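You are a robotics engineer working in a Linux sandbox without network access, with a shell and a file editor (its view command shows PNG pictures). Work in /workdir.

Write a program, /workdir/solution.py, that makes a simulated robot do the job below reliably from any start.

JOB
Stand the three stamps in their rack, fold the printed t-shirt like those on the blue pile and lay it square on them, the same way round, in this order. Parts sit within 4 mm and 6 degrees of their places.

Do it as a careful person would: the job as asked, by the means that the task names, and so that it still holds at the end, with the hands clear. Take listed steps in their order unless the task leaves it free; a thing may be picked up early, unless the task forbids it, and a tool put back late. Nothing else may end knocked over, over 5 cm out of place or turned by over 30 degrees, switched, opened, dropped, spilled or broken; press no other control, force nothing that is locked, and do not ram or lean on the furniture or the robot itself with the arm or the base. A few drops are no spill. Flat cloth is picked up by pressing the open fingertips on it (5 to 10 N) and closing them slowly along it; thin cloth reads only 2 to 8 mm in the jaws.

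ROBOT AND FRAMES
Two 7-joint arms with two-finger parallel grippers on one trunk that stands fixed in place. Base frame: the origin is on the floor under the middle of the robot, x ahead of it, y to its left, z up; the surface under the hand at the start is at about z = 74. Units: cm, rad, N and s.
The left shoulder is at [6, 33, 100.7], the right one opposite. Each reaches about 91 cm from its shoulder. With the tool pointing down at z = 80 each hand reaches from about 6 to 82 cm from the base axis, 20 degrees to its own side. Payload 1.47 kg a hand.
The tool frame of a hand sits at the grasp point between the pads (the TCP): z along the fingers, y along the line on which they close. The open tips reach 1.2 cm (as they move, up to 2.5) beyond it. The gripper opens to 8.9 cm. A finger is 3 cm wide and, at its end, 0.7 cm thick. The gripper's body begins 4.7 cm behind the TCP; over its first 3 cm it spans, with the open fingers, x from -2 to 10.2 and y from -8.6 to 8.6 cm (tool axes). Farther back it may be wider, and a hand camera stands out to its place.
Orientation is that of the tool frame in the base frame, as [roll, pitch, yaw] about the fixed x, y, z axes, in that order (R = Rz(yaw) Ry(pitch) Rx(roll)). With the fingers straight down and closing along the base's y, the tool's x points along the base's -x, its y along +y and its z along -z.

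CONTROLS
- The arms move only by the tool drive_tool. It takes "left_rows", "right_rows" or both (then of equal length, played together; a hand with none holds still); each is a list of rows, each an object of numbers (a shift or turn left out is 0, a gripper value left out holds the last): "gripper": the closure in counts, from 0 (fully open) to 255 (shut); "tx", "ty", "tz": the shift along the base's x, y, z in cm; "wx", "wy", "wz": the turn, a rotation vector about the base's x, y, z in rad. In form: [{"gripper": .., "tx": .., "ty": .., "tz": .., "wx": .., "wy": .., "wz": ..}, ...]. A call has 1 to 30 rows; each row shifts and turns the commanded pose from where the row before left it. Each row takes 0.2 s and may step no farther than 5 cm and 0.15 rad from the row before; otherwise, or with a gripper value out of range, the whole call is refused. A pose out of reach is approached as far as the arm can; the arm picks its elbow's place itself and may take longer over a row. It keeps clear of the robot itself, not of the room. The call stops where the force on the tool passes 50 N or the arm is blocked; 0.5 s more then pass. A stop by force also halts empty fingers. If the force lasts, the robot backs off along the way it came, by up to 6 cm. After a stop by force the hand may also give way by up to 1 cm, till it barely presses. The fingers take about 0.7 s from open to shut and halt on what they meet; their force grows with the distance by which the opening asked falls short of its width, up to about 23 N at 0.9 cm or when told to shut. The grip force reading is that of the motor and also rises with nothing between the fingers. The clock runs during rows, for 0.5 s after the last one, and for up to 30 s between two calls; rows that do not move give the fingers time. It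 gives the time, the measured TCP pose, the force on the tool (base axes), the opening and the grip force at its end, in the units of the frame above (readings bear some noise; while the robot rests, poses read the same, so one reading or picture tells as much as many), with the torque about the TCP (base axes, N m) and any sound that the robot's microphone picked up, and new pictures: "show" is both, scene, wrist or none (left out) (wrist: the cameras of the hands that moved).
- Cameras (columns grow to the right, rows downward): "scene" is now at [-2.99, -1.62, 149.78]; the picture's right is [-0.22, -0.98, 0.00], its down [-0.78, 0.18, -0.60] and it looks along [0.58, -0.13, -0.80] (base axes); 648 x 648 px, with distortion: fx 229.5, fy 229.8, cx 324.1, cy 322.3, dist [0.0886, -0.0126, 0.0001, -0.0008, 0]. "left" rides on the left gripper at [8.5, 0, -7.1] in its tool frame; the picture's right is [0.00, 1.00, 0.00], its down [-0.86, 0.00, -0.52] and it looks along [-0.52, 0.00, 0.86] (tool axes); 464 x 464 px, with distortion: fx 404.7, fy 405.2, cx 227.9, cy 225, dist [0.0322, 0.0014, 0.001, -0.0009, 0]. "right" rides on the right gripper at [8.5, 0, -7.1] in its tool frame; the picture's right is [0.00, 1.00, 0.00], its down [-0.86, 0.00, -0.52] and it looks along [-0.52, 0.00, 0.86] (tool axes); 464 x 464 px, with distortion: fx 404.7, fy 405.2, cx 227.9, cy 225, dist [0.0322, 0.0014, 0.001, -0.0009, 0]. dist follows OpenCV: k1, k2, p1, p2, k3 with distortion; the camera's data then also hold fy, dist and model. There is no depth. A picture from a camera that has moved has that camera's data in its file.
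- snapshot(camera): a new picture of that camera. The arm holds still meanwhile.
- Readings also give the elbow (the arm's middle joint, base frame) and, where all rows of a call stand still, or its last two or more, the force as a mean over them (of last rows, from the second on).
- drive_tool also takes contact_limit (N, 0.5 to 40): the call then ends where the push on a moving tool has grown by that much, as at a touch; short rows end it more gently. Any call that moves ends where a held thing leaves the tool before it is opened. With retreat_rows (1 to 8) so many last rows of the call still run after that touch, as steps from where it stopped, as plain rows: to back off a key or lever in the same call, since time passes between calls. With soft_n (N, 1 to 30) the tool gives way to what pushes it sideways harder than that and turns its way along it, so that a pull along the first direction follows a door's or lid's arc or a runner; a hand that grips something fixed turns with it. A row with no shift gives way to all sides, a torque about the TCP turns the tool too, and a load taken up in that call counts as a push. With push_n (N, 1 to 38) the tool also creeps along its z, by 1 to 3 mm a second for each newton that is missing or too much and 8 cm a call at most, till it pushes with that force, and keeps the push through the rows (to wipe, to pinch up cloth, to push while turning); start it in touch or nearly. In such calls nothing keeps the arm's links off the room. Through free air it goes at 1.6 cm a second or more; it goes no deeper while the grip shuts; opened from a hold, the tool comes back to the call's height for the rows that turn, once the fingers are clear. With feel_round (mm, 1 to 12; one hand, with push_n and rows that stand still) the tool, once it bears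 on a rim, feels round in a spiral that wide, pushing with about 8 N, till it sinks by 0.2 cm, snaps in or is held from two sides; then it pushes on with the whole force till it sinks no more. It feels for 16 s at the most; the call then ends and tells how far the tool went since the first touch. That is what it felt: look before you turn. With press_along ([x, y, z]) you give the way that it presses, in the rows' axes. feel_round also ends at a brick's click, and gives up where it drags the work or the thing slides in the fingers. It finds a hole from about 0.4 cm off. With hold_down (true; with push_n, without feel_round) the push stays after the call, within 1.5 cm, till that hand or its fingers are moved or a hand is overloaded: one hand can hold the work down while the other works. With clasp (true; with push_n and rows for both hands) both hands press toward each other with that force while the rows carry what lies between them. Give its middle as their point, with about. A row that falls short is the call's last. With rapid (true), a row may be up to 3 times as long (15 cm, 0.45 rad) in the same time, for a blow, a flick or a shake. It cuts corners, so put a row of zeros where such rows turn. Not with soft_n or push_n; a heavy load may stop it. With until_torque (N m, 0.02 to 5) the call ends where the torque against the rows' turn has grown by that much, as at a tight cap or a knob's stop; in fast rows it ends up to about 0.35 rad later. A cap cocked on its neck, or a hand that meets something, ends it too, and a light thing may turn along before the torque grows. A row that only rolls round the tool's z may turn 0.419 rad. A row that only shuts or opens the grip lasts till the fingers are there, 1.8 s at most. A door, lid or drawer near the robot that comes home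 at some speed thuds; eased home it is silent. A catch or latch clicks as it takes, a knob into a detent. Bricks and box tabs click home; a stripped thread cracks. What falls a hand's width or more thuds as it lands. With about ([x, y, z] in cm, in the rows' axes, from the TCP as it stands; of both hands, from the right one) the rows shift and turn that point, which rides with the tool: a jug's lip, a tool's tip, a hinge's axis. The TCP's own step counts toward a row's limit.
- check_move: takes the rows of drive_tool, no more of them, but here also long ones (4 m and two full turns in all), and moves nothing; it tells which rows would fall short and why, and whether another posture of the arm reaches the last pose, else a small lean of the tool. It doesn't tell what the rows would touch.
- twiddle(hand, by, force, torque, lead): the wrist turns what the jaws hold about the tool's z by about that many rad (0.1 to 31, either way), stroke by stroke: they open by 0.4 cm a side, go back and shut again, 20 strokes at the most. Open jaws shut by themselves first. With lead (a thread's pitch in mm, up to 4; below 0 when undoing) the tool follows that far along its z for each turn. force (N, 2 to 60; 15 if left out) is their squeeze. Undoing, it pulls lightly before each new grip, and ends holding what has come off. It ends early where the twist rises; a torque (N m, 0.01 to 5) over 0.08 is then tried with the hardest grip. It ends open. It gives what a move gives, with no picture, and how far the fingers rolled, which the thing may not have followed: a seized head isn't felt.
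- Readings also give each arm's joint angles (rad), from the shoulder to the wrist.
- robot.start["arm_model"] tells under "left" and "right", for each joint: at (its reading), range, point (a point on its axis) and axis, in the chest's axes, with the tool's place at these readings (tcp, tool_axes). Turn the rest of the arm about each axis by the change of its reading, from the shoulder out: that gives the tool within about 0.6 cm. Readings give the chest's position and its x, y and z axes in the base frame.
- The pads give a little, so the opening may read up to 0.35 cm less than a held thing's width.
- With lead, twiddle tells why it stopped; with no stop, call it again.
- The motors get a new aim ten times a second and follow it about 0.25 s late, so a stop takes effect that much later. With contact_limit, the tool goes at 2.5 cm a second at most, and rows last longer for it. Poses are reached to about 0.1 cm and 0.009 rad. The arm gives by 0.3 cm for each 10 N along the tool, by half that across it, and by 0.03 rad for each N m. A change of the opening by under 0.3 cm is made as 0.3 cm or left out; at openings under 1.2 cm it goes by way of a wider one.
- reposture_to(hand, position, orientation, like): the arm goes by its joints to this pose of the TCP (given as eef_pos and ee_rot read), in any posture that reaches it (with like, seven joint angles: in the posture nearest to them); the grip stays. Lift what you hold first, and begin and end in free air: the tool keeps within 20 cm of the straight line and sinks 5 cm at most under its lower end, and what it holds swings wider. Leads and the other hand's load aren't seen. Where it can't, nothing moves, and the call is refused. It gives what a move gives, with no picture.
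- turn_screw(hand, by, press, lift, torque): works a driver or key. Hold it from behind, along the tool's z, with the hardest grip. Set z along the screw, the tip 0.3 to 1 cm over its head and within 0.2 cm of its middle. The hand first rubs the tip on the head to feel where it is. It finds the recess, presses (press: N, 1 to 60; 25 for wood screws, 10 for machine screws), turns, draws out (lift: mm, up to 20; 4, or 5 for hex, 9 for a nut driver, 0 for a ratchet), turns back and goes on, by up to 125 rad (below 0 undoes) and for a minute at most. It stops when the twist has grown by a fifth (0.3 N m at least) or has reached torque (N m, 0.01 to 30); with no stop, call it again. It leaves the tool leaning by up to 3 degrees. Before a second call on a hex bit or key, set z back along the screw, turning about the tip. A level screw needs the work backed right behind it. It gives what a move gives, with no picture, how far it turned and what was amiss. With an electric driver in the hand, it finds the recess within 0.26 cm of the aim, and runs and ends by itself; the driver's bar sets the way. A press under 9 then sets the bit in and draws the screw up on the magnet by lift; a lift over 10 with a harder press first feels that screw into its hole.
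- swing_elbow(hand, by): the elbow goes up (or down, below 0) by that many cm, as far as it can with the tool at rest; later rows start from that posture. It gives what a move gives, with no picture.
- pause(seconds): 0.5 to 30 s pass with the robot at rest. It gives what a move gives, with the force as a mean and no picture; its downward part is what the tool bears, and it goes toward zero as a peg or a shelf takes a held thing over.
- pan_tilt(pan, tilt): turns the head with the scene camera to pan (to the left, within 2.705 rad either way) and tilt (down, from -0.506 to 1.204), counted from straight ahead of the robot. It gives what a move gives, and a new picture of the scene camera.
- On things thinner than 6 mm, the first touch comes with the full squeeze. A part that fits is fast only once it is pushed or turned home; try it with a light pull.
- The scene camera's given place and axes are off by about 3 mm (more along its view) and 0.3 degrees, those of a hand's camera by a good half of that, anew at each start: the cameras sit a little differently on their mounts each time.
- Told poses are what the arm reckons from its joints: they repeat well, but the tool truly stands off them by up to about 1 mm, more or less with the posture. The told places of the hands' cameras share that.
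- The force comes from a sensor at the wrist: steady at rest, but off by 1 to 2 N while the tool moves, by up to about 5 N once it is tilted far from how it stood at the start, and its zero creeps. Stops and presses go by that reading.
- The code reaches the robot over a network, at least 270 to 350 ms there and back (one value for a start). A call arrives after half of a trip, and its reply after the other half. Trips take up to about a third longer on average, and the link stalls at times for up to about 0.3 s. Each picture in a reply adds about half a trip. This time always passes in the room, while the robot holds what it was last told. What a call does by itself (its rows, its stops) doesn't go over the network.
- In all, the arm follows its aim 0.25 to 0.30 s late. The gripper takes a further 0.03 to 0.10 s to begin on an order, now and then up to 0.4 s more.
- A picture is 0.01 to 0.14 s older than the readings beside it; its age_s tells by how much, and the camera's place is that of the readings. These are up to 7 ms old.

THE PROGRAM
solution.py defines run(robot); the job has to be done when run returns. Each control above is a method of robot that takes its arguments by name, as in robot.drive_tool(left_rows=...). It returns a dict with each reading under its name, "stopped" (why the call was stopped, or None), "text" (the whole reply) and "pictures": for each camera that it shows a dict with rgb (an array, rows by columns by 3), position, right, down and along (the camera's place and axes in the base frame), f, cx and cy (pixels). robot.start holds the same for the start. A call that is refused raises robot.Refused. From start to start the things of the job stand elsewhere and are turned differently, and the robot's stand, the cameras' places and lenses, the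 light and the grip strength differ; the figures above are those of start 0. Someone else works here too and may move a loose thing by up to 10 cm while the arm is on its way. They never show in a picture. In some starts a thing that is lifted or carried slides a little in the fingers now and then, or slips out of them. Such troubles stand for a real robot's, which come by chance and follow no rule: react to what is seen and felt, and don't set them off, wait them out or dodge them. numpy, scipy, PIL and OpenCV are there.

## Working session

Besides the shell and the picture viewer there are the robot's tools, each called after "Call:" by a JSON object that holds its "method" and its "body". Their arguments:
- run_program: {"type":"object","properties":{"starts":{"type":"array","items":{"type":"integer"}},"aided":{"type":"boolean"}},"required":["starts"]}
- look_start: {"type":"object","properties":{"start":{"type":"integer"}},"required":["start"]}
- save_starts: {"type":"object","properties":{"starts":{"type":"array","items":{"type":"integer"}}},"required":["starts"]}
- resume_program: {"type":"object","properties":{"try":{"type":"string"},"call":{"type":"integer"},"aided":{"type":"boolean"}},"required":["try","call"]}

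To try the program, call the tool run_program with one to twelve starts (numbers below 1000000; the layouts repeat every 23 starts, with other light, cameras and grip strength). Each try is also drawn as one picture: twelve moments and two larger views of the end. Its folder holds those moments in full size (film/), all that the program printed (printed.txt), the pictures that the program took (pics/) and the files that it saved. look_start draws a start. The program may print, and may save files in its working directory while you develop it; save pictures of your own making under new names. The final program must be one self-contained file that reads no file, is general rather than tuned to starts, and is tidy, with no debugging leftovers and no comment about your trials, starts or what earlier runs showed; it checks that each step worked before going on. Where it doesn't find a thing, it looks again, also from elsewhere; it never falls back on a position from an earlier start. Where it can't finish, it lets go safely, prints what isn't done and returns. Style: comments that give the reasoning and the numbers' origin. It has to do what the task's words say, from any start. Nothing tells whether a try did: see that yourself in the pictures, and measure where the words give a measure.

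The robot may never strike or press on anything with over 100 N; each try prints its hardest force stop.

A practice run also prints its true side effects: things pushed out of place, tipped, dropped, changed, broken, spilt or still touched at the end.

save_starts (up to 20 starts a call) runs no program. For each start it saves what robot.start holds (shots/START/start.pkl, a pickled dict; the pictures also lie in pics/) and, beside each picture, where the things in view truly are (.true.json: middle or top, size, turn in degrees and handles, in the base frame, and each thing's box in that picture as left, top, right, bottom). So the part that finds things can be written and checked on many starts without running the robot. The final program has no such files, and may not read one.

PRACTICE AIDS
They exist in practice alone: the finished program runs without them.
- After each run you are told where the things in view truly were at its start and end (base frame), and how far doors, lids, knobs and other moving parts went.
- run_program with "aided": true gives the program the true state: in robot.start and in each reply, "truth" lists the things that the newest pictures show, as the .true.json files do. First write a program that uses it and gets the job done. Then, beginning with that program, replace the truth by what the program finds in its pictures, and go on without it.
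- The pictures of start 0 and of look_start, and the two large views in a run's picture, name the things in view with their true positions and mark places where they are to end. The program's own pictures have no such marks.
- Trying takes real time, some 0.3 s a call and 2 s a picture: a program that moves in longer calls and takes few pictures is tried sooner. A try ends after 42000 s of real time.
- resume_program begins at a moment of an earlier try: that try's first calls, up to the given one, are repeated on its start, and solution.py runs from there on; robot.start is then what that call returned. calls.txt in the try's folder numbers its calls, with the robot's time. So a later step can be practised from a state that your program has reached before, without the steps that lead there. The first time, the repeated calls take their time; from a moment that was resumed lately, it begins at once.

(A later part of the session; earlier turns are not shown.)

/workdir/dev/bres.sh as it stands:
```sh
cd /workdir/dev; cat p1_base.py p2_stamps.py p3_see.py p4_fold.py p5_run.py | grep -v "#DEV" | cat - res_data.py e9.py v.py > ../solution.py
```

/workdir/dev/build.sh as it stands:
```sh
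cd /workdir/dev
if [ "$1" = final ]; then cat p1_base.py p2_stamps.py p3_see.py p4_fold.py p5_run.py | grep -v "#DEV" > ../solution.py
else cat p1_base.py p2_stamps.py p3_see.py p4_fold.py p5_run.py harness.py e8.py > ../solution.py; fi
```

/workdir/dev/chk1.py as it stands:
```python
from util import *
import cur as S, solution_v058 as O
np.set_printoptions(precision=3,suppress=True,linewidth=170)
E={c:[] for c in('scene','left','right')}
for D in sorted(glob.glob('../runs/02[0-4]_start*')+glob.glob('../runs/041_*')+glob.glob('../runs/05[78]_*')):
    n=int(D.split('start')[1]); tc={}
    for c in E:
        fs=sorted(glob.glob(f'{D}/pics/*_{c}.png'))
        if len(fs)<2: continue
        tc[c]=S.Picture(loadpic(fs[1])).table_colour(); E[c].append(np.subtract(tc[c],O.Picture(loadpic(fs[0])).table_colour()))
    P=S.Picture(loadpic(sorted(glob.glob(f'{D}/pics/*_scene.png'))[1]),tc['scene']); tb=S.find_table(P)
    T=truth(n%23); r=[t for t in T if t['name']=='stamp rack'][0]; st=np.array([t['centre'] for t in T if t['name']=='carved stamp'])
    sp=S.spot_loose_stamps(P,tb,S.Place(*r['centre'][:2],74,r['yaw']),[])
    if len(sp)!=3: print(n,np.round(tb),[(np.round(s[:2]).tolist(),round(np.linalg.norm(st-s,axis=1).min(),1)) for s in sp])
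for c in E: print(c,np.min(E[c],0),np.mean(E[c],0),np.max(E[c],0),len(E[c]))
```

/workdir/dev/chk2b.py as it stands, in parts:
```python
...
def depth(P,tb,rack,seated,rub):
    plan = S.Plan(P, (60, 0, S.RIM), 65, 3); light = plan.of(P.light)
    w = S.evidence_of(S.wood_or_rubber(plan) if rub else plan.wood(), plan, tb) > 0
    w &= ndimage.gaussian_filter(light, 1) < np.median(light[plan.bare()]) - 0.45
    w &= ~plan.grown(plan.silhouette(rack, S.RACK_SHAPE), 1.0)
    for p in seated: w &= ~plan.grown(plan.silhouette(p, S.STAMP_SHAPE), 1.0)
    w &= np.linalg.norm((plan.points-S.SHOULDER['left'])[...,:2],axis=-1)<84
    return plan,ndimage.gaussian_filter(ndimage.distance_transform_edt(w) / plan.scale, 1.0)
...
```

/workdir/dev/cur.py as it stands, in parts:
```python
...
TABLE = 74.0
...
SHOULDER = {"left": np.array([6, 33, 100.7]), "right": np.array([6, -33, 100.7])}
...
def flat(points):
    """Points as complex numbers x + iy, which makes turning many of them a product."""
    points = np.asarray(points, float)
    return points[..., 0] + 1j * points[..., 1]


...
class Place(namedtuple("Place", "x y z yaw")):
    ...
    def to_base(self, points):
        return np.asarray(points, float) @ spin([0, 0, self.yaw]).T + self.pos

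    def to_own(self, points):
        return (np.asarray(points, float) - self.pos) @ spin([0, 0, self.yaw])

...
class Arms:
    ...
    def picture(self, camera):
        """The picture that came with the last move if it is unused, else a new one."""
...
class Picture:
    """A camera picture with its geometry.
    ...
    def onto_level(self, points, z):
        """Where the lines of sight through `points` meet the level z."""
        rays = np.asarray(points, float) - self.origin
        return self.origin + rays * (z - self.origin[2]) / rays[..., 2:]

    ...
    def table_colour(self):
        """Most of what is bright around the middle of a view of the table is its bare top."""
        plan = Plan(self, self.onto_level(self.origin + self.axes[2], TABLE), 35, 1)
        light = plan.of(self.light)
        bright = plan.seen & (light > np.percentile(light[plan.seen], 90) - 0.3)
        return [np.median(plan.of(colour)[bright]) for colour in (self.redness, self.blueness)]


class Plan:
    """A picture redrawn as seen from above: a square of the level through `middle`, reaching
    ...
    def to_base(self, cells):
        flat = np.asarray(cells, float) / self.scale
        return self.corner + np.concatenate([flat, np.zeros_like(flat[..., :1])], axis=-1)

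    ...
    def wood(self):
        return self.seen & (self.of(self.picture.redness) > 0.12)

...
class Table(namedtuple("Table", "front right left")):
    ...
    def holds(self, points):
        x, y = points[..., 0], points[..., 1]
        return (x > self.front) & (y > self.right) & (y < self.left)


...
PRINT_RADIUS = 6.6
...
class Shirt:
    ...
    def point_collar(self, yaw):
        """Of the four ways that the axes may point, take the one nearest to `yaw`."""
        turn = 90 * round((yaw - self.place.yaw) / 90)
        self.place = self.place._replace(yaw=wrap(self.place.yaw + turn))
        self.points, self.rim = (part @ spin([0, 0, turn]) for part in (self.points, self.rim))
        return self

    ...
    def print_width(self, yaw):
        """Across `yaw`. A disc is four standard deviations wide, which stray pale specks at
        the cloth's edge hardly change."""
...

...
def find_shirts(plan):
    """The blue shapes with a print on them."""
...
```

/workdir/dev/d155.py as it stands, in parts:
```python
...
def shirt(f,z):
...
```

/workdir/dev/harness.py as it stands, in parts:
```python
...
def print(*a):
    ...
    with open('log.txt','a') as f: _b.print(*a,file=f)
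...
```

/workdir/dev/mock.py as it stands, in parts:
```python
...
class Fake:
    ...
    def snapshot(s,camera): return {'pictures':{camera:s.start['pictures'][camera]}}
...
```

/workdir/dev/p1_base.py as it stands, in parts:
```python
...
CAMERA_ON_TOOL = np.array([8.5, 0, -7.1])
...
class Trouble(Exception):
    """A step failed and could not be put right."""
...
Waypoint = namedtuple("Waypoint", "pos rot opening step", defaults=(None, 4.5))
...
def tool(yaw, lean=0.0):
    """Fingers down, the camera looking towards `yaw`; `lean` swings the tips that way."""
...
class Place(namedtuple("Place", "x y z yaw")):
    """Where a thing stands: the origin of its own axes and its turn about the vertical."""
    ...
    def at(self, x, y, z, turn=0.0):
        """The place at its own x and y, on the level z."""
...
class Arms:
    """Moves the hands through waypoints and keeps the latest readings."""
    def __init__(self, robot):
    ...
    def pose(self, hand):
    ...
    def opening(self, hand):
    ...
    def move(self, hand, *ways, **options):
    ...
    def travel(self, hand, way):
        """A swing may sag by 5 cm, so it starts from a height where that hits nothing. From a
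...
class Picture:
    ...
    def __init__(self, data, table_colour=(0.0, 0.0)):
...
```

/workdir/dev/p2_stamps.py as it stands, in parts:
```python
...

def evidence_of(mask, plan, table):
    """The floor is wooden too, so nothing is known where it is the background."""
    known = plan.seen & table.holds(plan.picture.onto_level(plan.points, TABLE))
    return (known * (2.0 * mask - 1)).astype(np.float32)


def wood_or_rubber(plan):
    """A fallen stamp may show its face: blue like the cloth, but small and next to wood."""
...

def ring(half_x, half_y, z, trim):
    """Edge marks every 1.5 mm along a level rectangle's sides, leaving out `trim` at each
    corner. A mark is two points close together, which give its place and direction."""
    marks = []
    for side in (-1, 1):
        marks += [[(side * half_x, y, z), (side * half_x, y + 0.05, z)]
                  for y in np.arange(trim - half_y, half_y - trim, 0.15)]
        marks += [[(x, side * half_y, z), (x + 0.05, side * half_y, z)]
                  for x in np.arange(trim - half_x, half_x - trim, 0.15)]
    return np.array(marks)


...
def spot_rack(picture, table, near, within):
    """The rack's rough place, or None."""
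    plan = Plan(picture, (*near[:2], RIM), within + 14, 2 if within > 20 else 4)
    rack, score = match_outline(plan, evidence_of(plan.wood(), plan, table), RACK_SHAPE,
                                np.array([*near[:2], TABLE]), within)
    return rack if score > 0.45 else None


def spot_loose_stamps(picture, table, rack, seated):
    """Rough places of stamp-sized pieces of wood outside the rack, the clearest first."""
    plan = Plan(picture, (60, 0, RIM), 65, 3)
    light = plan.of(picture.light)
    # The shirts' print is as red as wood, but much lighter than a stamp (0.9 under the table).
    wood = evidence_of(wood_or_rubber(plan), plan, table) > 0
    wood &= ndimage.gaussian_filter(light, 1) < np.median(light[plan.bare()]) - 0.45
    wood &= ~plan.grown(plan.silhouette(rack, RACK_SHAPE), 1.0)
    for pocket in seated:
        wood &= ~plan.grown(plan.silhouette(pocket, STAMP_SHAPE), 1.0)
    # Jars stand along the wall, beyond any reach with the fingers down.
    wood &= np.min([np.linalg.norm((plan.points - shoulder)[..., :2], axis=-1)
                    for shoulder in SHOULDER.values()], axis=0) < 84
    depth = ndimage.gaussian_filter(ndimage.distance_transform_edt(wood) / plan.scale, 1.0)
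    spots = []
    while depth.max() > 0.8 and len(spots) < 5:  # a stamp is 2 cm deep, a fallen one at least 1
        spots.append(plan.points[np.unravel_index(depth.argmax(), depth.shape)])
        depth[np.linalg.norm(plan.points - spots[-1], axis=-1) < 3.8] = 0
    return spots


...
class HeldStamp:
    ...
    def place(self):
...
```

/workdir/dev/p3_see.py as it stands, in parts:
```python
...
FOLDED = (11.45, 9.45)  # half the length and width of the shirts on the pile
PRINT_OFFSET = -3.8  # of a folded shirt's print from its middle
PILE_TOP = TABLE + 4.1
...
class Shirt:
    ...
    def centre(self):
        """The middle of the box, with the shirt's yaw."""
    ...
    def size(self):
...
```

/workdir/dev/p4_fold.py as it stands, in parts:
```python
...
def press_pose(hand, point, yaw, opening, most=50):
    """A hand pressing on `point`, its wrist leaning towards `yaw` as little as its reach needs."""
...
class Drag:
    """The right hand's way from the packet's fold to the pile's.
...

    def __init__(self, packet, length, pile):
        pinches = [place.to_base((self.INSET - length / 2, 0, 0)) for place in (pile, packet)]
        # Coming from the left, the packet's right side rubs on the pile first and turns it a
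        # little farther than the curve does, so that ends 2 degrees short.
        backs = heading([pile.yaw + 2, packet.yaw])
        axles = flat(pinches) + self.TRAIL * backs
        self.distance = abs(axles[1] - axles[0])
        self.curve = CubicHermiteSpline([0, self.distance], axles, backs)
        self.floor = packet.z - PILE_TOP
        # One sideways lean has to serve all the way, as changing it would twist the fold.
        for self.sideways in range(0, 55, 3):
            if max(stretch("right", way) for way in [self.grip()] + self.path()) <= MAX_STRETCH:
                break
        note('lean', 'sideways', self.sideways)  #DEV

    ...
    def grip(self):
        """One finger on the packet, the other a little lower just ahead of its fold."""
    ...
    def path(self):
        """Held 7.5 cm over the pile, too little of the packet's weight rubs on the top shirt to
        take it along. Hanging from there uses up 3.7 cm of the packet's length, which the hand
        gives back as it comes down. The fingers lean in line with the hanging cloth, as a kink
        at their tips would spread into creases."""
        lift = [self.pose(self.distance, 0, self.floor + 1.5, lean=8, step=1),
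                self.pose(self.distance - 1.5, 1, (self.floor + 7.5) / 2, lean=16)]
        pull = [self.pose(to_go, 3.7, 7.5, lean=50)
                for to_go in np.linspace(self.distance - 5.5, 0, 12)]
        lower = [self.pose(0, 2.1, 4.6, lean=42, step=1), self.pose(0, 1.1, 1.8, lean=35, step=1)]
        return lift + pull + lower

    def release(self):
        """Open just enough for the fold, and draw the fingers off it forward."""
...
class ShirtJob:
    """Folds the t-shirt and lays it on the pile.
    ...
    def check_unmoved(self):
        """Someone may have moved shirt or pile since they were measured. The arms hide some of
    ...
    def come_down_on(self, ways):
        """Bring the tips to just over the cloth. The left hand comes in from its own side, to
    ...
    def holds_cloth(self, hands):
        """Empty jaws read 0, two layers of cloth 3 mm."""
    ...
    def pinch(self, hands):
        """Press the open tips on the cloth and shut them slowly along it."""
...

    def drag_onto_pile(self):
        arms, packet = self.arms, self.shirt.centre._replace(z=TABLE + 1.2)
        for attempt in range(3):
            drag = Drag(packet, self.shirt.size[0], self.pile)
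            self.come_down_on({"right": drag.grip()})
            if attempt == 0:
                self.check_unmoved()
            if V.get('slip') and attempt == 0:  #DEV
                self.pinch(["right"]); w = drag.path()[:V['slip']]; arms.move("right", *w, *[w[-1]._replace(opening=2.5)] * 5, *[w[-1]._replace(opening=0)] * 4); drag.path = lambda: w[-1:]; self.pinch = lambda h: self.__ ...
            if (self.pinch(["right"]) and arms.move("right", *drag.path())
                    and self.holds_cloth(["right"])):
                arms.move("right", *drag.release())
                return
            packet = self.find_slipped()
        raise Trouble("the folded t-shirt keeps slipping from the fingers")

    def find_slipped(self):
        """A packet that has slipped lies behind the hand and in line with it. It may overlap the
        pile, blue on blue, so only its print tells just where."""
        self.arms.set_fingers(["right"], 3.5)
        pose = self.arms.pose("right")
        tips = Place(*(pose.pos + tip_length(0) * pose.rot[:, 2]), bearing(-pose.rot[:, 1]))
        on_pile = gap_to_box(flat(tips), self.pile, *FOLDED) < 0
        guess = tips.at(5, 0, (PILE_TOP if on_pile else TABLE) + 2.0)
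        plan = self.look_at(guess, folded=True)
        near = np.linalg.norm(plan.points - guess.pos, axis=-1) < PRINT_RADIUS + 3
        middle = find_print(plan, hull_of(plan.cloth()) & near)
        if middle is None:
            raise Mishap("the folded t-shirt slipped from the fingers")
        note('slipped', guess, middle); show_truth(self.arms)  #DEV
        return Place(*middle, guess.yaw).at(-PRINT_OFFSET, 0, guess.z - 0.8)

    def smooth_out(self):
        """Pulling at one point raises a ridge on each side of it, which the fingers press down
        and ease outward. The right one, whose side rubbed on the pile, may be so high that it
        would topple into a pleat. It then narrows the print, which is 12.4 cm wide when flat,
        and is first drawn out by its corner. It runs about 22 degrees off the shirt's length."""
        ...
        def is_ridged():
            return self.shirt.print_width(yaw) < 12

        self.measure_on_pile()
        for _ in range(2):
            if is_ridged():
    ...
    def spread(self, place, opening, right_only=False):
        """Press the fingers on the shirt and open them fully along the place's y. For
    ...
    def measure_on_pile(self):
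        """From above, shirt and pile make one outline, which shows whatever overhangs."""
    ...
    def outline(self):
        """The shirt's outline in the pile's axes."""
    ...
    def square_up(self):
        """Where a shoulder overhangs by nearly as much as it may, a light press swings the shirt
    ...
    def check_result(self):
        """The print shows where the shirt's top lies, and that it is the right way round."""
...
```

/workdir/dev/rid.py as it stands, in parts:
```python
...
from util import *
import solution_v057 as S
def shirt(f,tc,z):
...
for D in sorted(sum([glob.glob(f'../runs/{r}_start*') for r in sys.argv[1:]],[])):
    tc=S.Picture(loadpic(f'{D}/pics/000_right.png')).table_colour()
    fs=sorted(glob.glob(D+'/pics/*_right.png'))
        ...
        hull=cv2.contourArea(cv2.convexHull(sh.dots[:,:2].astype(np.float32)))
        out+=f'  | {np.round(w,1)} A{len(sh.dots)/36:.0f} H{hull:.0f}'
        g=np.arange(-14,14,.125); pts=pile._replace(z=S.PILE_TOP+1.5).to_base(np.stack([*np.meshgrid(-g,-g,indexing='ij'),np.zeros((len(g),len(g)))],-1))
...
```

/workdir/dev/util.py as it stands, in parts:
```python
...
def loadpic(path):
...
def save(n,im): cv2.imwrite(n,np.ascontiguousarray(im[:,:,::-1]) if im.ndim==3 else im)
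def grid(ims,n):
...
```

```bash
cd /workdir/dev; cat > ed.py <<'EOF'
def sub(f,a,b):
    s=open(f).read(); assert s.count(a)==1,(f,s.count(a),a); open(f,'w').write(s.replace(a,b))
def between(f,a,b,new):
    s=open(f).read(); i=s.index(a); j=s.index(b,i); open(f,'w').write(s[:i]+new+s[j:])
EOF
python - <<'EOF'
from ed import *
between('p2_stamps.py','def evidence_of(mask','def ring(','''def evidence_of_wood(plan, table):
    """The floor is wooden too, so nothing is known where it is the background."""
    known = plan.seen & table.holds(plan.picture.onto_level(plan.points, TABLE))
    return (known * (2.0 * plan.wood() - 1)).astype(np.float32)


''')
s=open('p2_stamps.py').read().replace('evidence_of(plan.wood(), plan, table)','evidence_of_wood(plan, table)').replace('evidence_of(wood_or_rubber(plan), plan, table)','evidence_of_wood(plan, table)'); open('p2_stamps.py','w').write(s)
sub('p2_stamps.py','''    wood &= np.min([np.linalg.norm((plan.points - shoulder)[..., :2], axis=-1)
                    for shoulder in SHOULDER.values()], axis=0) < 84
''','''    wood &= np.abs(flat(plan.points - SHOULDER["left"])) < 84
''')
sub('p2_stamps.py','''    while depth.max() > 0.8 and len(spots) < 5:  # a stamp is 2 cm deep, a fallen one at least 1
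''','''    # A standing stamp is 2 cm deep, a fallen one 1 cm, and less if its face hides its handle.
    while depth.max() > 0.55 and len(spots) < 5:
''')
s=open('rid.py').read().replace("out+=f'  | {np.round(w,1)} A{len(sh.dots)/36:.0f} H{hull:.0f}'","o=pile.to_own(sh.place.to_base(sh.rim)); out+=f'  | w{sh.print_width(pile.yaw-22):.1f} ahead {-o[np.abs(o[:,1])<3,0].min()-11.45:.1f} {-o[:,0].min()-11.45:.1f} print {np.round(pile.to_own(sh.place.pos)[:2]+(3.8,0),1)} back {o[:,0].max()-11.45:.1f}'").replace('solution_v057','cur').replace("    tc=S.P","    if D[-3:] in('126','154','156') and D[8:11]<'059': continue\n    tc=S.P").replace("loadpic(f'{D}/pics/000_right.png')","loadpic(sorted(glob.glob(D+'/pics/*_right.png'))[1])")
open('rid.py','w').write(s)
EOF
sh build.sh final; cp ../solution.py cur.py; python chk1.py | cut -c1-250; python rid.py 041 057 | cut -c1-70; python rid.py 058
```

```text
24 [ 29. -84.  56.] [([62.0, 16.0], np.float64(0.4)), ([48.0, 17.0], np.float64(0.3)), ([46.0, 8.0], np.float64(0.6)), ([66.0, 17.0], np.float64(3.6))]
48 [ 37. -86.  54.] [([43.0, 17.0], np.float64(1.0)), ([62.0, 21.0], np.float64(1.6)), ([57.0, 36.0], np.float64(1.0)), ([65.0, 22.0], np.float64(2.4))]
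57 [ 43. -99.  41.] [([49.0, -3.0], np.float64(0.7)), ([58.0, 1.0], np.float64(0.7)), ([67.0, -8.0], np.float64(1.3)), ([71.0, -9.0], np.float64(2.6))]
58 [  43. -100.   40.] [([57.0, 3.0], np.float64(0.7)), ([65.0, 5.0], np.float64(0.5)), ([54.0, -5.0], np.float64(0.8)), ([61.0, 4.0], np.float64(3.2))]
67 [ 33. -90.  50.] [([66.0, 11.0], np.float64(1.1)), ([38.0, 18.0], np.float64(0.6)), ([39.0, 5.0], np.float64(0.7)), ([69.0, 12.0], np.float64(2.9))]
111 [ 43. -94.  46.] [([67.0, -2.0], np.float64(1.0)), ([49.0, 2.0], np.float64(0.7)), ([70.0, 10.0], np.float64(1.7)), ([74.0, 11.0], np.float64(2.2))]
116 [ 28. -85.  55.] [([48.0, 17.0], np.float64(0.3)), ([62.0, 16.0], np.float64(0.5)), ([45.0, 8.0], np.float64(0.3)), ([66.0, 17.0], np.float64(3.5))]
136 [ 33. -90.  50.] [([66.0, 11.0], np.float64(0.7)), ([38.0, 18.0], np.float64(0.4)), ([40.0, 5.0], np.float64(0.4)), ([70.0, 12.0], np.float64(3.3))]
144 [ 38. -90.  50.] [([70.0, 15.0], np.float64(0.5)), ([52.0, 19.0], np.float64(0.5)), ([57.0, 2.0], np.float64(0.6)), ([74.0, 16.0], np.float64(3.5))]
148 [ 33. -84.  56.] [([63.0, 22.0], np.float64(1.1)), ([45.0, 16.0], np.float64(0.3)), ([54.0, 9.0], np.float64(0.9)), ([66.0, 24.0], np.float64(3.0))]
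157 [ 43. -96.  44.] [([68.0, -3.0], np.float64(0.4)), ([49.0, 2.0], np.float64(0.5)), ([71.0, 10.0], np.float64(0.7)), ([75.0, 11.0], np.float64(3.2))]
scene [-0.004 -0.005] [-0.     0.005] [0.002 0.025] 96
left [-0.006 -0.014] [-0.001  0.009] [0.005 0.035] 96
right [-0.007  0.001] [-0.003  0.012] [0.003 0.034] 95
123  | w12.0 ahead 0.7 0.7 print [-1.   0.3] back 0.4  | w12.5 ahead 0
124  | w12.1 ahead 0.7 0.7 print [-1.4 -0.4] back -0.6  | w12.3 ahead 
125  | w11.8 ahead 0.6 0.6 print [-1.6 -0.1] back -0.7  | w12.6 ahead 
127  | w11.6 ahead -0.3 -0.3 print [-0.7  0.3] back 0.6  | w12.4 ahead
128  | w11.5 ahead 0.4 0.4 print [-1.3  0.7] back -0.2  | w12.0 ahead 
129  | w11.1 ahead -0.4 -0.2 print [-0.9 -0. ] back 0.1  | w11.6 ahead
130  | w12.1 ahead 0.8 0.9 print [-1.5 -0.3] back -0.6  | w12.3 ahead 
131  | w12.1 ahead 0.4 0.6 print [-1.6 -1.2] back -0.8  | w12.3 ahead 
132  | w12.1 ahead 0.6 0.6 print [-1.6 -0.2] back -0.8  | w12.3 ahead 
133  | w11.9 ahead 0.2 0.4 print [-0.5  0.4] back 0.4  | w12.7 ahead 0
134  | w11.8 ahead -0.1 -0.1 print [-0.3 -0.8] back 0.6  | w12.1 ahead
135  | w11.1 ahead -0.6 -0.6 print [-0.  -0.9] back 0.5  | w12.1 ahead
136  | w12.0 ahead 0.5 0.6 print [-1.5 -0.4] back -0.9  | w12.3 ahead 
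137  | w11.8 ahead -0.1 0.0 print [-0.7 -0.1] back 0.1  | w12.5 ahead 
138  | w11.7 ahead 0.7 0.7 print [-1. -0.] back 0.1  | w12.6 ahead 0.6
139  | w11.6 ahead 0.7 0.9 print [-1.2 -0.6] back -0.4  | w12.4 ahead 
140  | w11.9 ahead 0.5 0.5 print [-1.3 -1.2] back -0.6  | w12.1 ahead 
141  | w11.8 ahead -0.5 -0.5 print [-0.6 -0.1] back 0.3  | w12.0 ahead
142  | w11.5 ahead 0.8 1.4 print [-1.1  0.1] back 0.5  | w12.1 ahead 0
143  | w12.0 ahead 1.0 1.2 print [-1.3 -0.1] back -0.4  | w12.5 ahead 
144  | w11.7 ahead -0.2 -0.0 print [-0.6  0.3] back 0.4  | w12.3 ahead
148  | w11.7 ahead 0.5 0.5 print [-1.1 -0. ] back -0.4  | w12.3 ahead 
149  | w11.4 ahead -0.6 -0.5 print [-0.4  0.2] back 0.6  | w11.9 ahead
145  | w11.7 ahead 0.7 0.9 print [-1.3  0.6] back -0.4  | w12.5 ahead 0.7 1.0 print [-1.5  0.2] back -0.3
146  | w11.2 ahead -0.0 0.0 print [-0.9  0.5] back 0.1  | w12.4 ahead 0.3 0.3 print [-1.1  0.1] back -0.1
147  | w11.7 ahead 0.9 1.2 print [-1.1 -0.3] back -0.3  | w12.6 ahead 1.0 1.2 print [-1.3 -0.7] back -0.3
150  | w11.8 ahead 0.1 0.3 print [-0.3 -1. ] back 0.2  | w12.0 ahead 0.2 0.3 print [-0.3 -0.8] back 0.2
151  | w11.7 ahead 0.4 0.4 print [-1. -0.] back -0.3  | w12.3 ahead 0.5 0.5 print [-1.1 -0.4] back -0.4
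152  | w10.4 ahead -0.7 -0.7 print [-0.4 -0.2] back 0.4  | w12.1 ahead -0.8 -0.8 print [-0.4 -0.8] back 0.4
153  | w12.2 ahead 0.4 0.4 print [-1.6 -0.3] back -0.5  | w12.4 ahead 0.5 0.5 print [-1.5 -0.2] back -0.6
155  | w11.4 ahead 2.5 2.6 print [-0.7  0.2] back -1.0  | w12.5 ahead 2.5 2.5 print [-0.5 -0.2] back -1.2
157  | w11.6 ahead -0.0 0.1 print [-0.3  0.2] back 0.7  | w12.5 ahead -0.0 0.2 print [-0.4  0. ] back 0.6
158  | w11.6 ahead 0.4 0.9 print [-0.6  0.1] back 0.8  | w12.5 ahead 0.5 1.0 print [-0.5 -0.2] back 0.7
```

View /workdir/dev/a.png

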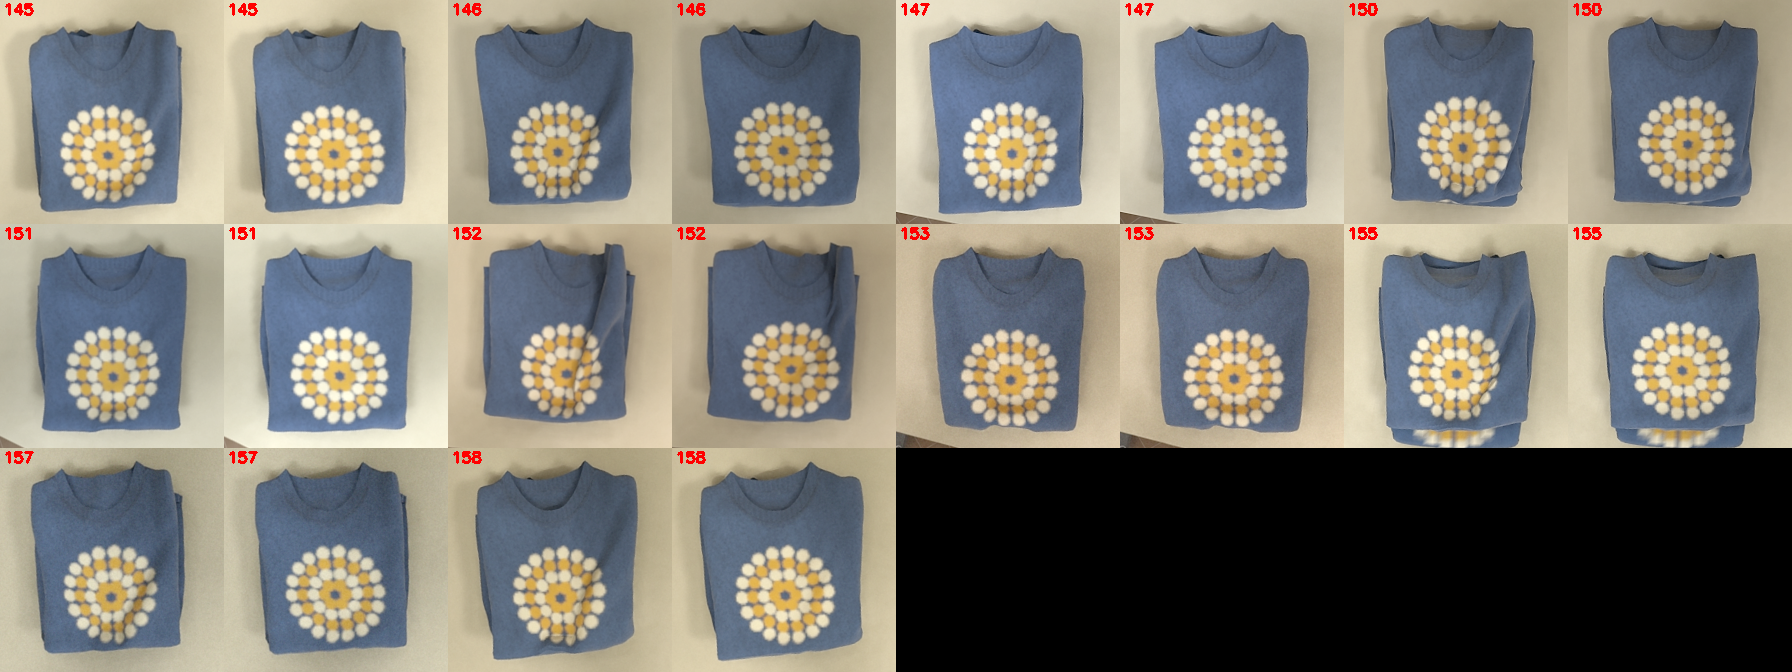

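```bash
cd /workdir/dev; python - <<'EOF'
from ed import *
f='p4_fold.py'
sub(f,'''    def __init__(self, packet, length, pile):
        pinches = [place.to_base((self.INSET - length / 2, 0, 0)) for place in (pile, packet)]
''','''    def __init__(self, packet, length, pile):
        pinches = [place.to_base((self.INSET - length / 2, 0, 0)) for place in (pile, packet)]
''')
sub(f,'self.pose(self.distance - 1.5, 1, (self.floor + 7.5) / 2, lean=16)','self.pose(self.distance, -0.5, (self.floor + 7.5) / 2, lean=16)')
between(f,'    def drag_onto_pile(self):','    def find_slipped(self):','''    def drag_onto_pile(self):
        arms = self.arms
        packet, length = self.shirt.centre._replace(z=TABLE + 1.2), self.shirt.size[0]
        for attempt in range(3):
            drag = Drag(packet, length, self.pile)
            self.come_down_on({"right": drag.grip()})
            if attempt == 0:
                self.check_unmoved()
            if (self.pinch(["right"]) and arms.move("right", *drag.path())
                    and self.holds_cloth(["right"])):
                arms.move("right", *drag.release())
                self.measure_on_pile()
                if not self.push_pile_back():
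                    return
                packet = self.shirt.place.at(-PRINT_OFFSET, 0, PILE_TOP + 1.2)
            else:
                packet = self.find_slipped()
            length = 2 * FOLDED[0]
        raise Trouble("the folded t-shirt could not be drawn onto the pile")

    def push_pile_back(self):
        """The packet may take the pile's top shirt along, which then shows ahead of its fold.
        True if that had to be pushed back by its edge, the packet riding with it."""
        ahead = -self.outline[np.abs(self.outline[:, 1]) < 3, 0].min() - FOLDED[0]
        if ahead < 1.4:  # the packet's own fold may overhang by 1 cm
            return False
        # The tips meet the middle of that shirt's edge with their sides, 1.2 cm off their axis.
        start, end = (press_pose("right", self.pile.at(-FOLDED[0] - gap, 0, PILE_TOP - 1.6).pos,
                                 self.pile.yaw + 180, 7) for gap in (ahead + 3.5, 1.2))
        self.come_down_on({"right": start})
        self.arms.move("right", start, end._replace(step=0.5), contact_limit=8)
        self.arms.move("right", start)
        self.measure_on_pile()
        return True

''')
sub(f,'''            return self.shirt.print_width(yaw) < 12

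        self.measure_on_pile()
''','''            return self.shirt.print_width(yaw) < 12

''')
EOF
cat > bres2.sh <<'EOF'
cd /workdir/dev; cat p1_base.py p2_stamps.py p3_see.py p4_fold.py p5_run.py | grep -v "#DEV" | cat - $1 > ../solution.py
EOF
cat > r155.py <<'EOF'

def run(robot):
    arms=Arms(robot); job=ShirtJob(arms,None,None); job.pile=Place(56.6,-46.8,78.1,11.2); job.check_unmoved=lambda:None
    def say(w): print(w,np.round(job.pile.to_own(job.shirt.place.pos),1),job.outline.min(0).round(1),job.outline.max(0).round(1),[(t['centre'],t.get('yaw')) for t in robot.snapshot(camera='right').get('truth',[]) if 'shirt' in t['name']])
    job.measure_on_pile(); say('before')
    print(job.push_pile_back()); say('pushed')
    class Sh: centre=job.shirt.place.at(-PRINT_OFFSET,0,PILE_TOP+1.2); size=(2*FOLDED[0],)
    drag=Drag(Sh.centre,2*FOLDED[0],job.pile)
    job.come_down_on({'right':drag.grip()}); print(job.pinch(['right']),arms.opening('right'),arms.move('right',*drag.path()),arms.opening('right'))
    arms.move('right',*drag.release()); job.measure_on_pile(); say('dragged')
    job.smooth_out(); job.square_up(); say('end'); job.check_result()
EOF
sh bres2.sh r155.py
```

```text
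(no output)
```

Call:
{"method": "resume_program", "body": {"try": "058_start155", "call": 154, "aided": true}}

```text
start 155: the program ran to its end; ended at 534 s after 42 calls; force stops 0; side effects: none; picture: runs/064_start155/film.png
truly, at the start (base frame, cm): stamp rack middle [64.4, 28.6, 75.0], turned -5.0 degrees; carved stamp middle [55.9, 32.5, 76.3], turned -2.0 degrees; carved stamp middle [42.4, 20.5, 76.3], turned 58.0 degrees; carved stamp middle [54.0, 17.4, 76.3], turned 122.0 degrees; printed t-shirt middle [65.1, -10.0, 74.2], its own corners (two of the hem, then the upper outer ends) [[42.0, 6.7, 74.2], [42.0, -26.6, 74.2], [76.6, -35.2, 74.3], [76.6, 15.2, 74.3]], the middle of its top edge [85.4, -10.0, 74.2], 100% lying open
truly, at the end (base frame, cm): stamp rack middle [63.9, 28.3, 75.0], turned -6.0 degrees; carved stamp middle [64.6, 34.5, 77.3], turned -6.0 degrees; carved stamp middle [64.0, 28.4, 77.3], turned -6.0 degrees; carved stamp middle [63.3, 22.1, 77.3], turned 175.0 degrees; printed t-shirt middle [55.7, -46.8, 79.4], its own corners (two of the hem, then the upper outer ends) [[61.9, -40.9, 79.3], [62.6, -49.0, 79.8], [60.9, -42.6, 79.1], [61.2, -50.6, 80.5]], the middle of its top edge [66.7, -43.5, 78.3], 29% lying open; folded blue t-shirt middle [56.7, -46.4, 77.1], turned -81.0 degrees; folded blue t-shirt middle [58.5, -46.4, 75.0], turned -82.0 degrees
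before [-4.5  0.4  1.5] [-14.1  -9.8] [10.4  9.7] [([55.5, -47.0, 79.4], None), ([53.1, -47.4, 77.1], -83.0), ([58.0, -46.5, 75.0], -82.0)]
True
pushed [-0.6  0.8  1.5] [-10.4  -9.2] [14.5 10.3] [([59.1, -45.8, 79.4], None), ([56.6, -46.4, 77.1], -81.0), ([58.4, -46.4, 75.0], -82.0)]
True 0.43 True 0.41
dragged [-4.6  0.3  1.5] [-11.6  -9.3] [11.7 10.2] [([55.7, -46.7, 79.5], None), ([56.7, -46.4, 77.1], -81.0), ([58.5, -46.4, 75.0], -82.0)]
end [-4.4 -0.   1.5] [-11.6  -9.3] [11.8 10.2] [([55.7, -46.8, 79.4], None), ([56.7, -46.4, 77.1], -81.0), ([58.5, -46.4, 75.0], -82.0)]
The t-shirt lies on the pile, with its edges up to 0.7 cm and its size 0.6 cm beyond the pile's, and its print 0.6 cm off theirs.
```

```bash
cd /workdir/dev; cat > seq2.py <<'EOF'
from util import *
import sys,glob,os
ims=[]
for R in sys.argv[1:]:
    last=None
    for f in sorted(glob.glob(glob.glob(f'../runs/{R}*')[0]+'/pics/*_right.png'))[1:]:
        n=int(os.path.basename(f)[:3])
        if last is not None and n-last<=1: last=n; continue
        last=n; im=loadpic(f)['rgb']; im=(255*(im/255)**.75).astype(np.uint8)[50:380,70:400].copy()
        cv2.putText(im,R+' '+str(n),(3,20),0,.7,(255,0,0),2); ims.append(im)
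save('a.png',grid(ims,min(5,len(ims))))
EOF
python seq2.py 064; tail -50 ../runs/058_start152/calls.txt | awk '{printf "%s:%s%s ",$1,$2,substr($4,1,1)}'; python - <<'EOF'
from util import *
import cur as S
for D in ('../runs/058_start152','../runs/058_start150'):
    fs=sorted(glob.glob(D+'/pics/*_right.png')); p=loadpic(fs[1]); P=S.Picture(p,S.Picture(p).table_colour()); P.clear[280:,:75]=0; P.clear[280:,-85:]=0
    aim=P.onto_level(P.origin+P.axes[2],S.PILE_TOP); print(np.round(min(S.find_shirts(S.Plan(P,aim,42,6)),key=lambda s:np.linalg.norm(s.place.pos-aim)).point_collar(0).centre,2))
EOF
```

```text
151:417.5r 152:419.2d 153:424.2r 154:425.7d 155:427.7d 156:436.6d 157:442.0d 158:444.6d 159:450.0r 160:451.7d 161:454.0r 162:454.4s 163:457.8r 164:458.1s 165:462.0r 166:463.8d 167:470.9d 168:475.1d 169:476.9d 170:478.6r 171:479.0s 172:482.8r 173:485.2d 174:487.1d 175:496.4d 176:503.2d 177:505.9d 178:508.5d 179:510.2d 180:511.4d 181:513.6r 182:513.9s 183:515.9r 184:517.3d 185:519.2d 186:524.0d 187:525.7d 188:527.1r 189:528.5d 190:530.4d 191:535.2d 192:536.9d 193:538.3r 194:539.8d 195:541.6d 196:546.5d 197:548.1d 198:549.8r 199:550.1s 200:552.7r [ 59.67 -68.05  78.1    5.  ]
[ 68.03 -69.54  78.1   -3.25]
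```

View /workdir/dev/a.png

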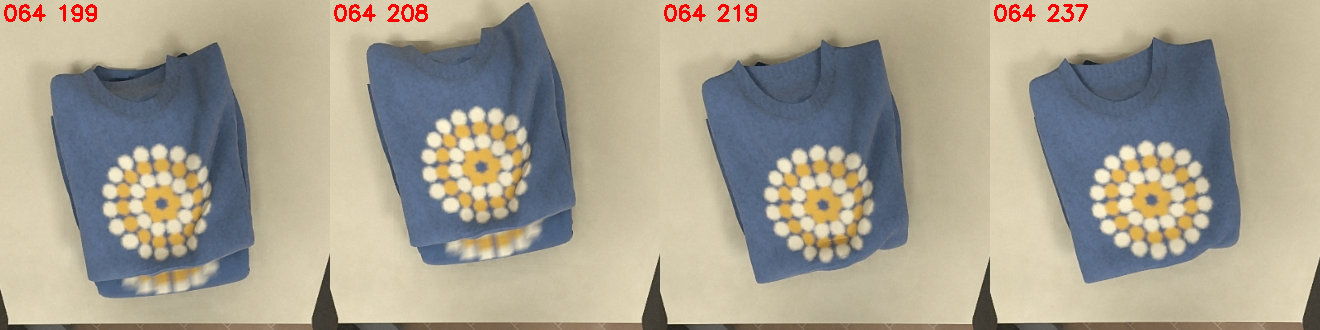

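```bash
cd /workdir/dev; cat st.py; cat > r152.py <<'EOF'

def side(arms,job):
    rot=tool(15,28); look=rot@np.array([-.515,0,.857]); aim=job.pile.at(0,0,PILE_TOP+1).pos
    arms.travel('right',Waypoint(aim-32*look-rot@CAMERA_ON_TOOL,rot,8.9)); arms.picture('right')
def run(robot):
    arms=Arms(robot); job=ShirtJob(arms,None,None); job.pile=Place(59.67,-68.05,78.1,5); job.check_unmoved=lambda:None
    def say(w): job.measure_on_pile(); print(w,np.round(job.pile.to_own(job.shirt.place.pos),1),job.outline.min(0).round(1),job.outline.max(0).round(1),[(t['centre'],t.get('top_z'),t['lies_open']) for t in robot.snapshot(camera='right').get('truth',[]) if 'printed' in t['name']]); side(arms,job)
    say('before')
    job.spread(job.pile.at(4,-3.6,PILE_TOP+3,-5),6.8,right_only=True); say('1')
    job.spread(job.pile.at(4,-3.6,PILE_TOP+3,-5),6.8,right_only=True); say('2')
EOF
sh bres2.sh r152.py
```

```text
# usage: st.py run starts which(index list of STEREO marks) ncols -- ortho picture + stereo height map, in the true pile's axes for the last one
from t11 import *
S=9
def heights(Ps,place,z0,half=(15,14)):
    xs=-np.arange(-half[0],half[0],1/S); ys=-np.arange(-half[1],half[1],1/S); X,Y=np.meshgrid(xs,ys,indexing='ij')
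    zs=np.arange(73.9,z0+5.2,0.12); base=place._replace(z=0).to_base(np.stack([X,Y,0*X],-1))
    T=[]
    for P in Ps:
        t=ndimage.gaussian_filter(P.light,1.0)-ndimage.gaussian_filter(P.light,5); T.append((t/np.sqrt(ndimage.gaussian_filter(t*t,5)+1e-5)).astype(np.float32))
    C=[]
    for z in zs:
        W=[cv2.remap(t,P.project(base+(0,0,z)).astype(np.float32),None,cv2.INTER_CUBIC) for t,P in zip(T,Ps)]
        C.append(cv2.GaussianBlur(np.var(W,axis=0),(0,0),5))
    H=ndimage.median_filter(zs[np.argmin(C,axis=0)],9); base[...,2]=H
    rgb=np.mean([cv2.remap(P.rgb,P.project(base).astype(np.float32),None,cv2.INTER_CUBIC) for P in Ps[:2]],axis=0)
    return (255*(rgb/255)**.75).astype(np.uint8),H,X,Y
if __name__=='__main__':
  ims=[]
  starts=sys.argv[2].split(',')
  if starts==['all']: starts=sorted((r.split('start')[1] for r in glob.glob(f'/workdir/runs/{sys.argv[1]}_start*')),key=int)
  for s in starts:
    run=f'{sys.argv[1]}_start{s}'; t=open(f'/workdir/runs/{run}/log.txt').read()
    M=re.findall(r'STEREO (.*)\n@(\d+)',t)
    for i in map(int,sys.argv[3].split(',')):
        if i>=len(M): continue
        place=Place(*eval(M[i][0])); n=int(M[i][1]); Ps=[getpic(run,n+k,'right') for k in range(3)]; z0=74
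        if place.z>79:
            p=max((x for x in Ps[0].truth if x['name'].startswith('folded')),key=lambda x:x['centre'][2],default=None)
            if p is None or p['centre'][2]<76: p=[x for l in runpics(run)[1] for x in l[4] if x['name'].startswith('folded') and x['centre'][2]>76][-1]
            place=Place(*p['centre'],p['yaw']+90); z0=78.1
        rgb,H,X,Y=heights(Ps,place,z0); H=H-z0
        hm=cv2.applyColorMap((np.clip((H+.5)/5,0,1)*255).astype(np.uint8),cv2.COLORMAP_TURBO)[...,::-1].copy()
        for im in (rgb,hm): cv2.rectangle(im,(int((14-9.45)*S),int((15-11.45)*S)),(int((14+9.45)*S),int((15+11.45)*S)),(255,255,255),1)
        m=(abs(X+1)<9)&(abs(Y)<8); cv2.putText(hm,'%.1f %.1f %.1f'%tuple(np.percentile(H[m],(10,50,95))),(3,16),0,.5,(255,255,255),1); cv2.putText(rgb,s,(3,16),0,.6,(255,0,0),2)
        ims+=[rgb,hm]
  save('a.png',grid(ims,int(sys.argv[4])))
```

Call:
{"method": "resume_program", "body": {"try": "058_start152", "call": 197, "aided": true}}

```text
start 152: the program ran to its end; ended at 599 s after 25 calls; force stops 0; side effects: none; picture: runs/065_start152/film.png
truly, at the start (base frame, cm): stamp rack middle [62.9, 20.0, 75.0], turned 112.0 degrees; carved stamp middle [47.5, 8.0, 76.3], turned -3.0 degrees; carved stamp middle [64.9, -4.1, 76.3], turned 113.0 degrees; carved stamp middle [54.3, -3.6, 76.3], turned 10.0 degrees; printed t-shirt middle [70.1, -30.0, 74.2], its own corners (two of the hem, then the upper outer ends) [[47.0, -13.3, 74.2], [47.0, -46.6, 74.2], [81.6, -55.2, 74.3], [81.6, -4.8, 74.3]], the middle of its top edge [90.4, -30.0, 74.2], 100% lying open; folded blue t-shirt middle [59.5, -67.7, 77.1], turned -85.0 degrees; folded blue t-shirt middle [60.9, -68.1, 75.0], turned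 -87.0 degrees
truly, at the end (base frame, cm): stamp rack middle [62.6, 20.4, 75.0], turned 111.0 degrees; carved stamp middle [62.7, 20.3, 77.3], turned -68.0 degrees; carved stamp middle [68.5, 22.6, 77.3], turned 111.0 degrees; carved stamp middle [56.9, 18.1, 77.3], turned 112.0 degrees; printed t-shirt middle [59.3, -67.8, 79.3], its own corners (two of the hem, then the upper outer ends) [[68.0, -63.2, 79.1], [65.9, -70.5, 79.2], [62.4, -65.1, 78.7], [64.4, -71.6, 80.2]], the middle of its top edge [70.3, -68.8, 78.3], 29% lying open; folded blue t-shirt middle [59.5, -67.7, 77.1], turned -85.0 degrees; folded blue t-shirt middle [60.9, -68.1, 75.0], turned -87.0 degrees
before [-4.2 -0.8  1.5] [-10.7  -9.2] [11.8  9.6] [([59.2, -67.7, 79.3], 82.1, 0.27)]
1 [-3.9 -0.9  1.5] [-10.6  -9.5] [12.   9.6] [([59.3, -67.7, 79.3], 81.3, 0.29)]
2 [-3.8 -1.   1.5] [-10.5  -9.6] [12.   9.6] [([59.3, -67.8, 79.3], 81.3, 0.29)]
```

```bash
cd /workdir/dev; python seq2.py 065
```

```text
(no output)
```

View /workdir/dev/a.png

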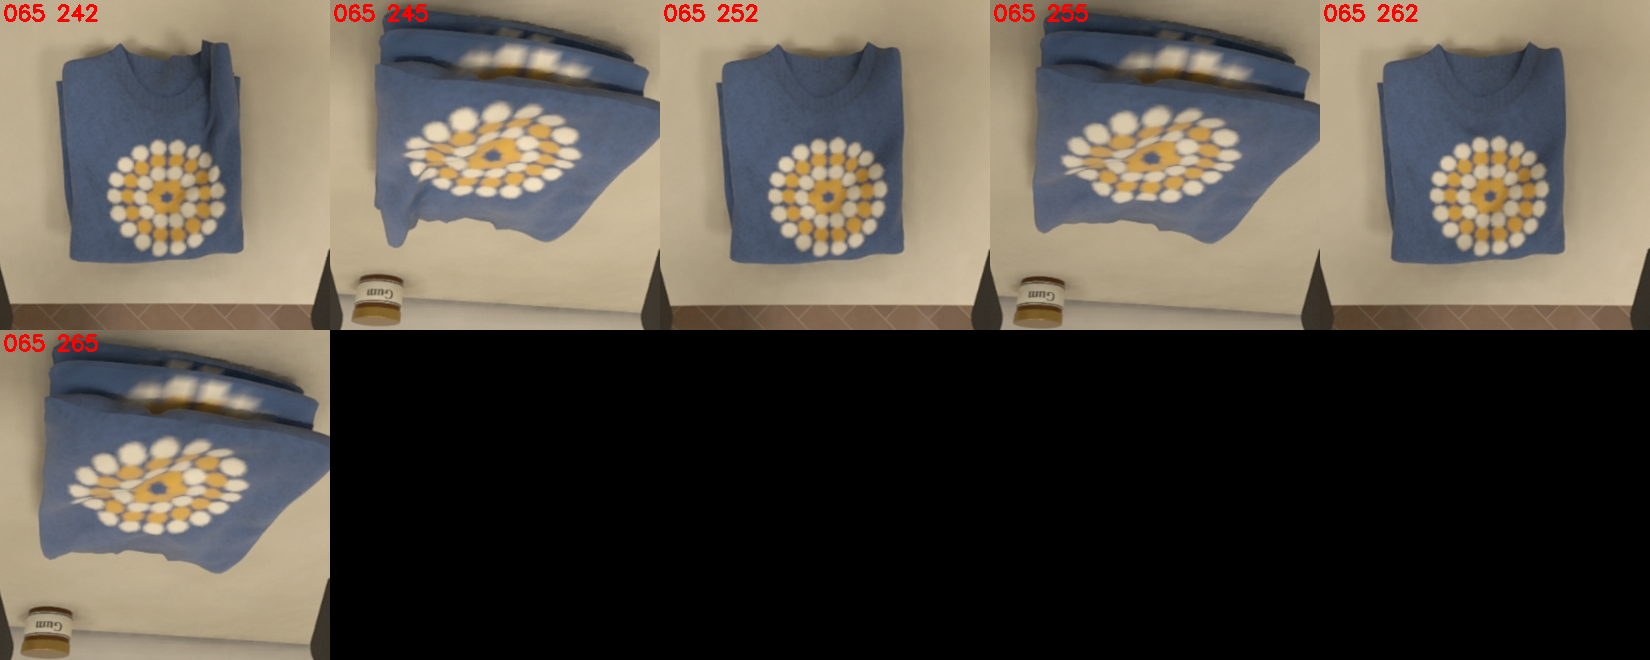

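```bash
cd /workdir/dev; python - <<'EOF'
from ed import *
between('p4_fold.py','        yaw, top = self.pile.yaw - 22','    def spread(self','''        yaw, top = self.pile.yaw - 22, PILE_TOP + 3
        opening = PRINT_RADIUS + 0.2  # from the shirt's middle to just beyond the ridge
        for _ in range(2):
            width = self.shirt.print_width(yaw)
            if width < 12:
                ridge = self.shirt.place._replace(yaw=yaw).at(0.5, -opening / 2, top)
                self.spread(ridge, opening, right_only=True)
            for x in (-7, -1):
                self.spread(self.pile.at(x, 0, top), 7.5)
            if width < 11.5:  # so high a ridge runs on to the shoulder
                self.spread(self.pile.at(4, -opening / 2, top), opening, right_only=True)
            self.measure_on_pile()
            if self.shirt.print_width(yaw) >= 12:
                break

''')
EOF
sh build.sh final; cp ../solution.py solution_v066.py; cp ../solution.py cur.py; awk 'length>100' ../solution.py; python -m pyflakes ../solution.py 2>&1 | head -3; wc -l ../solution.py
```

```text
python3.13: No module named pyflakes
1764 ../solution.py
```

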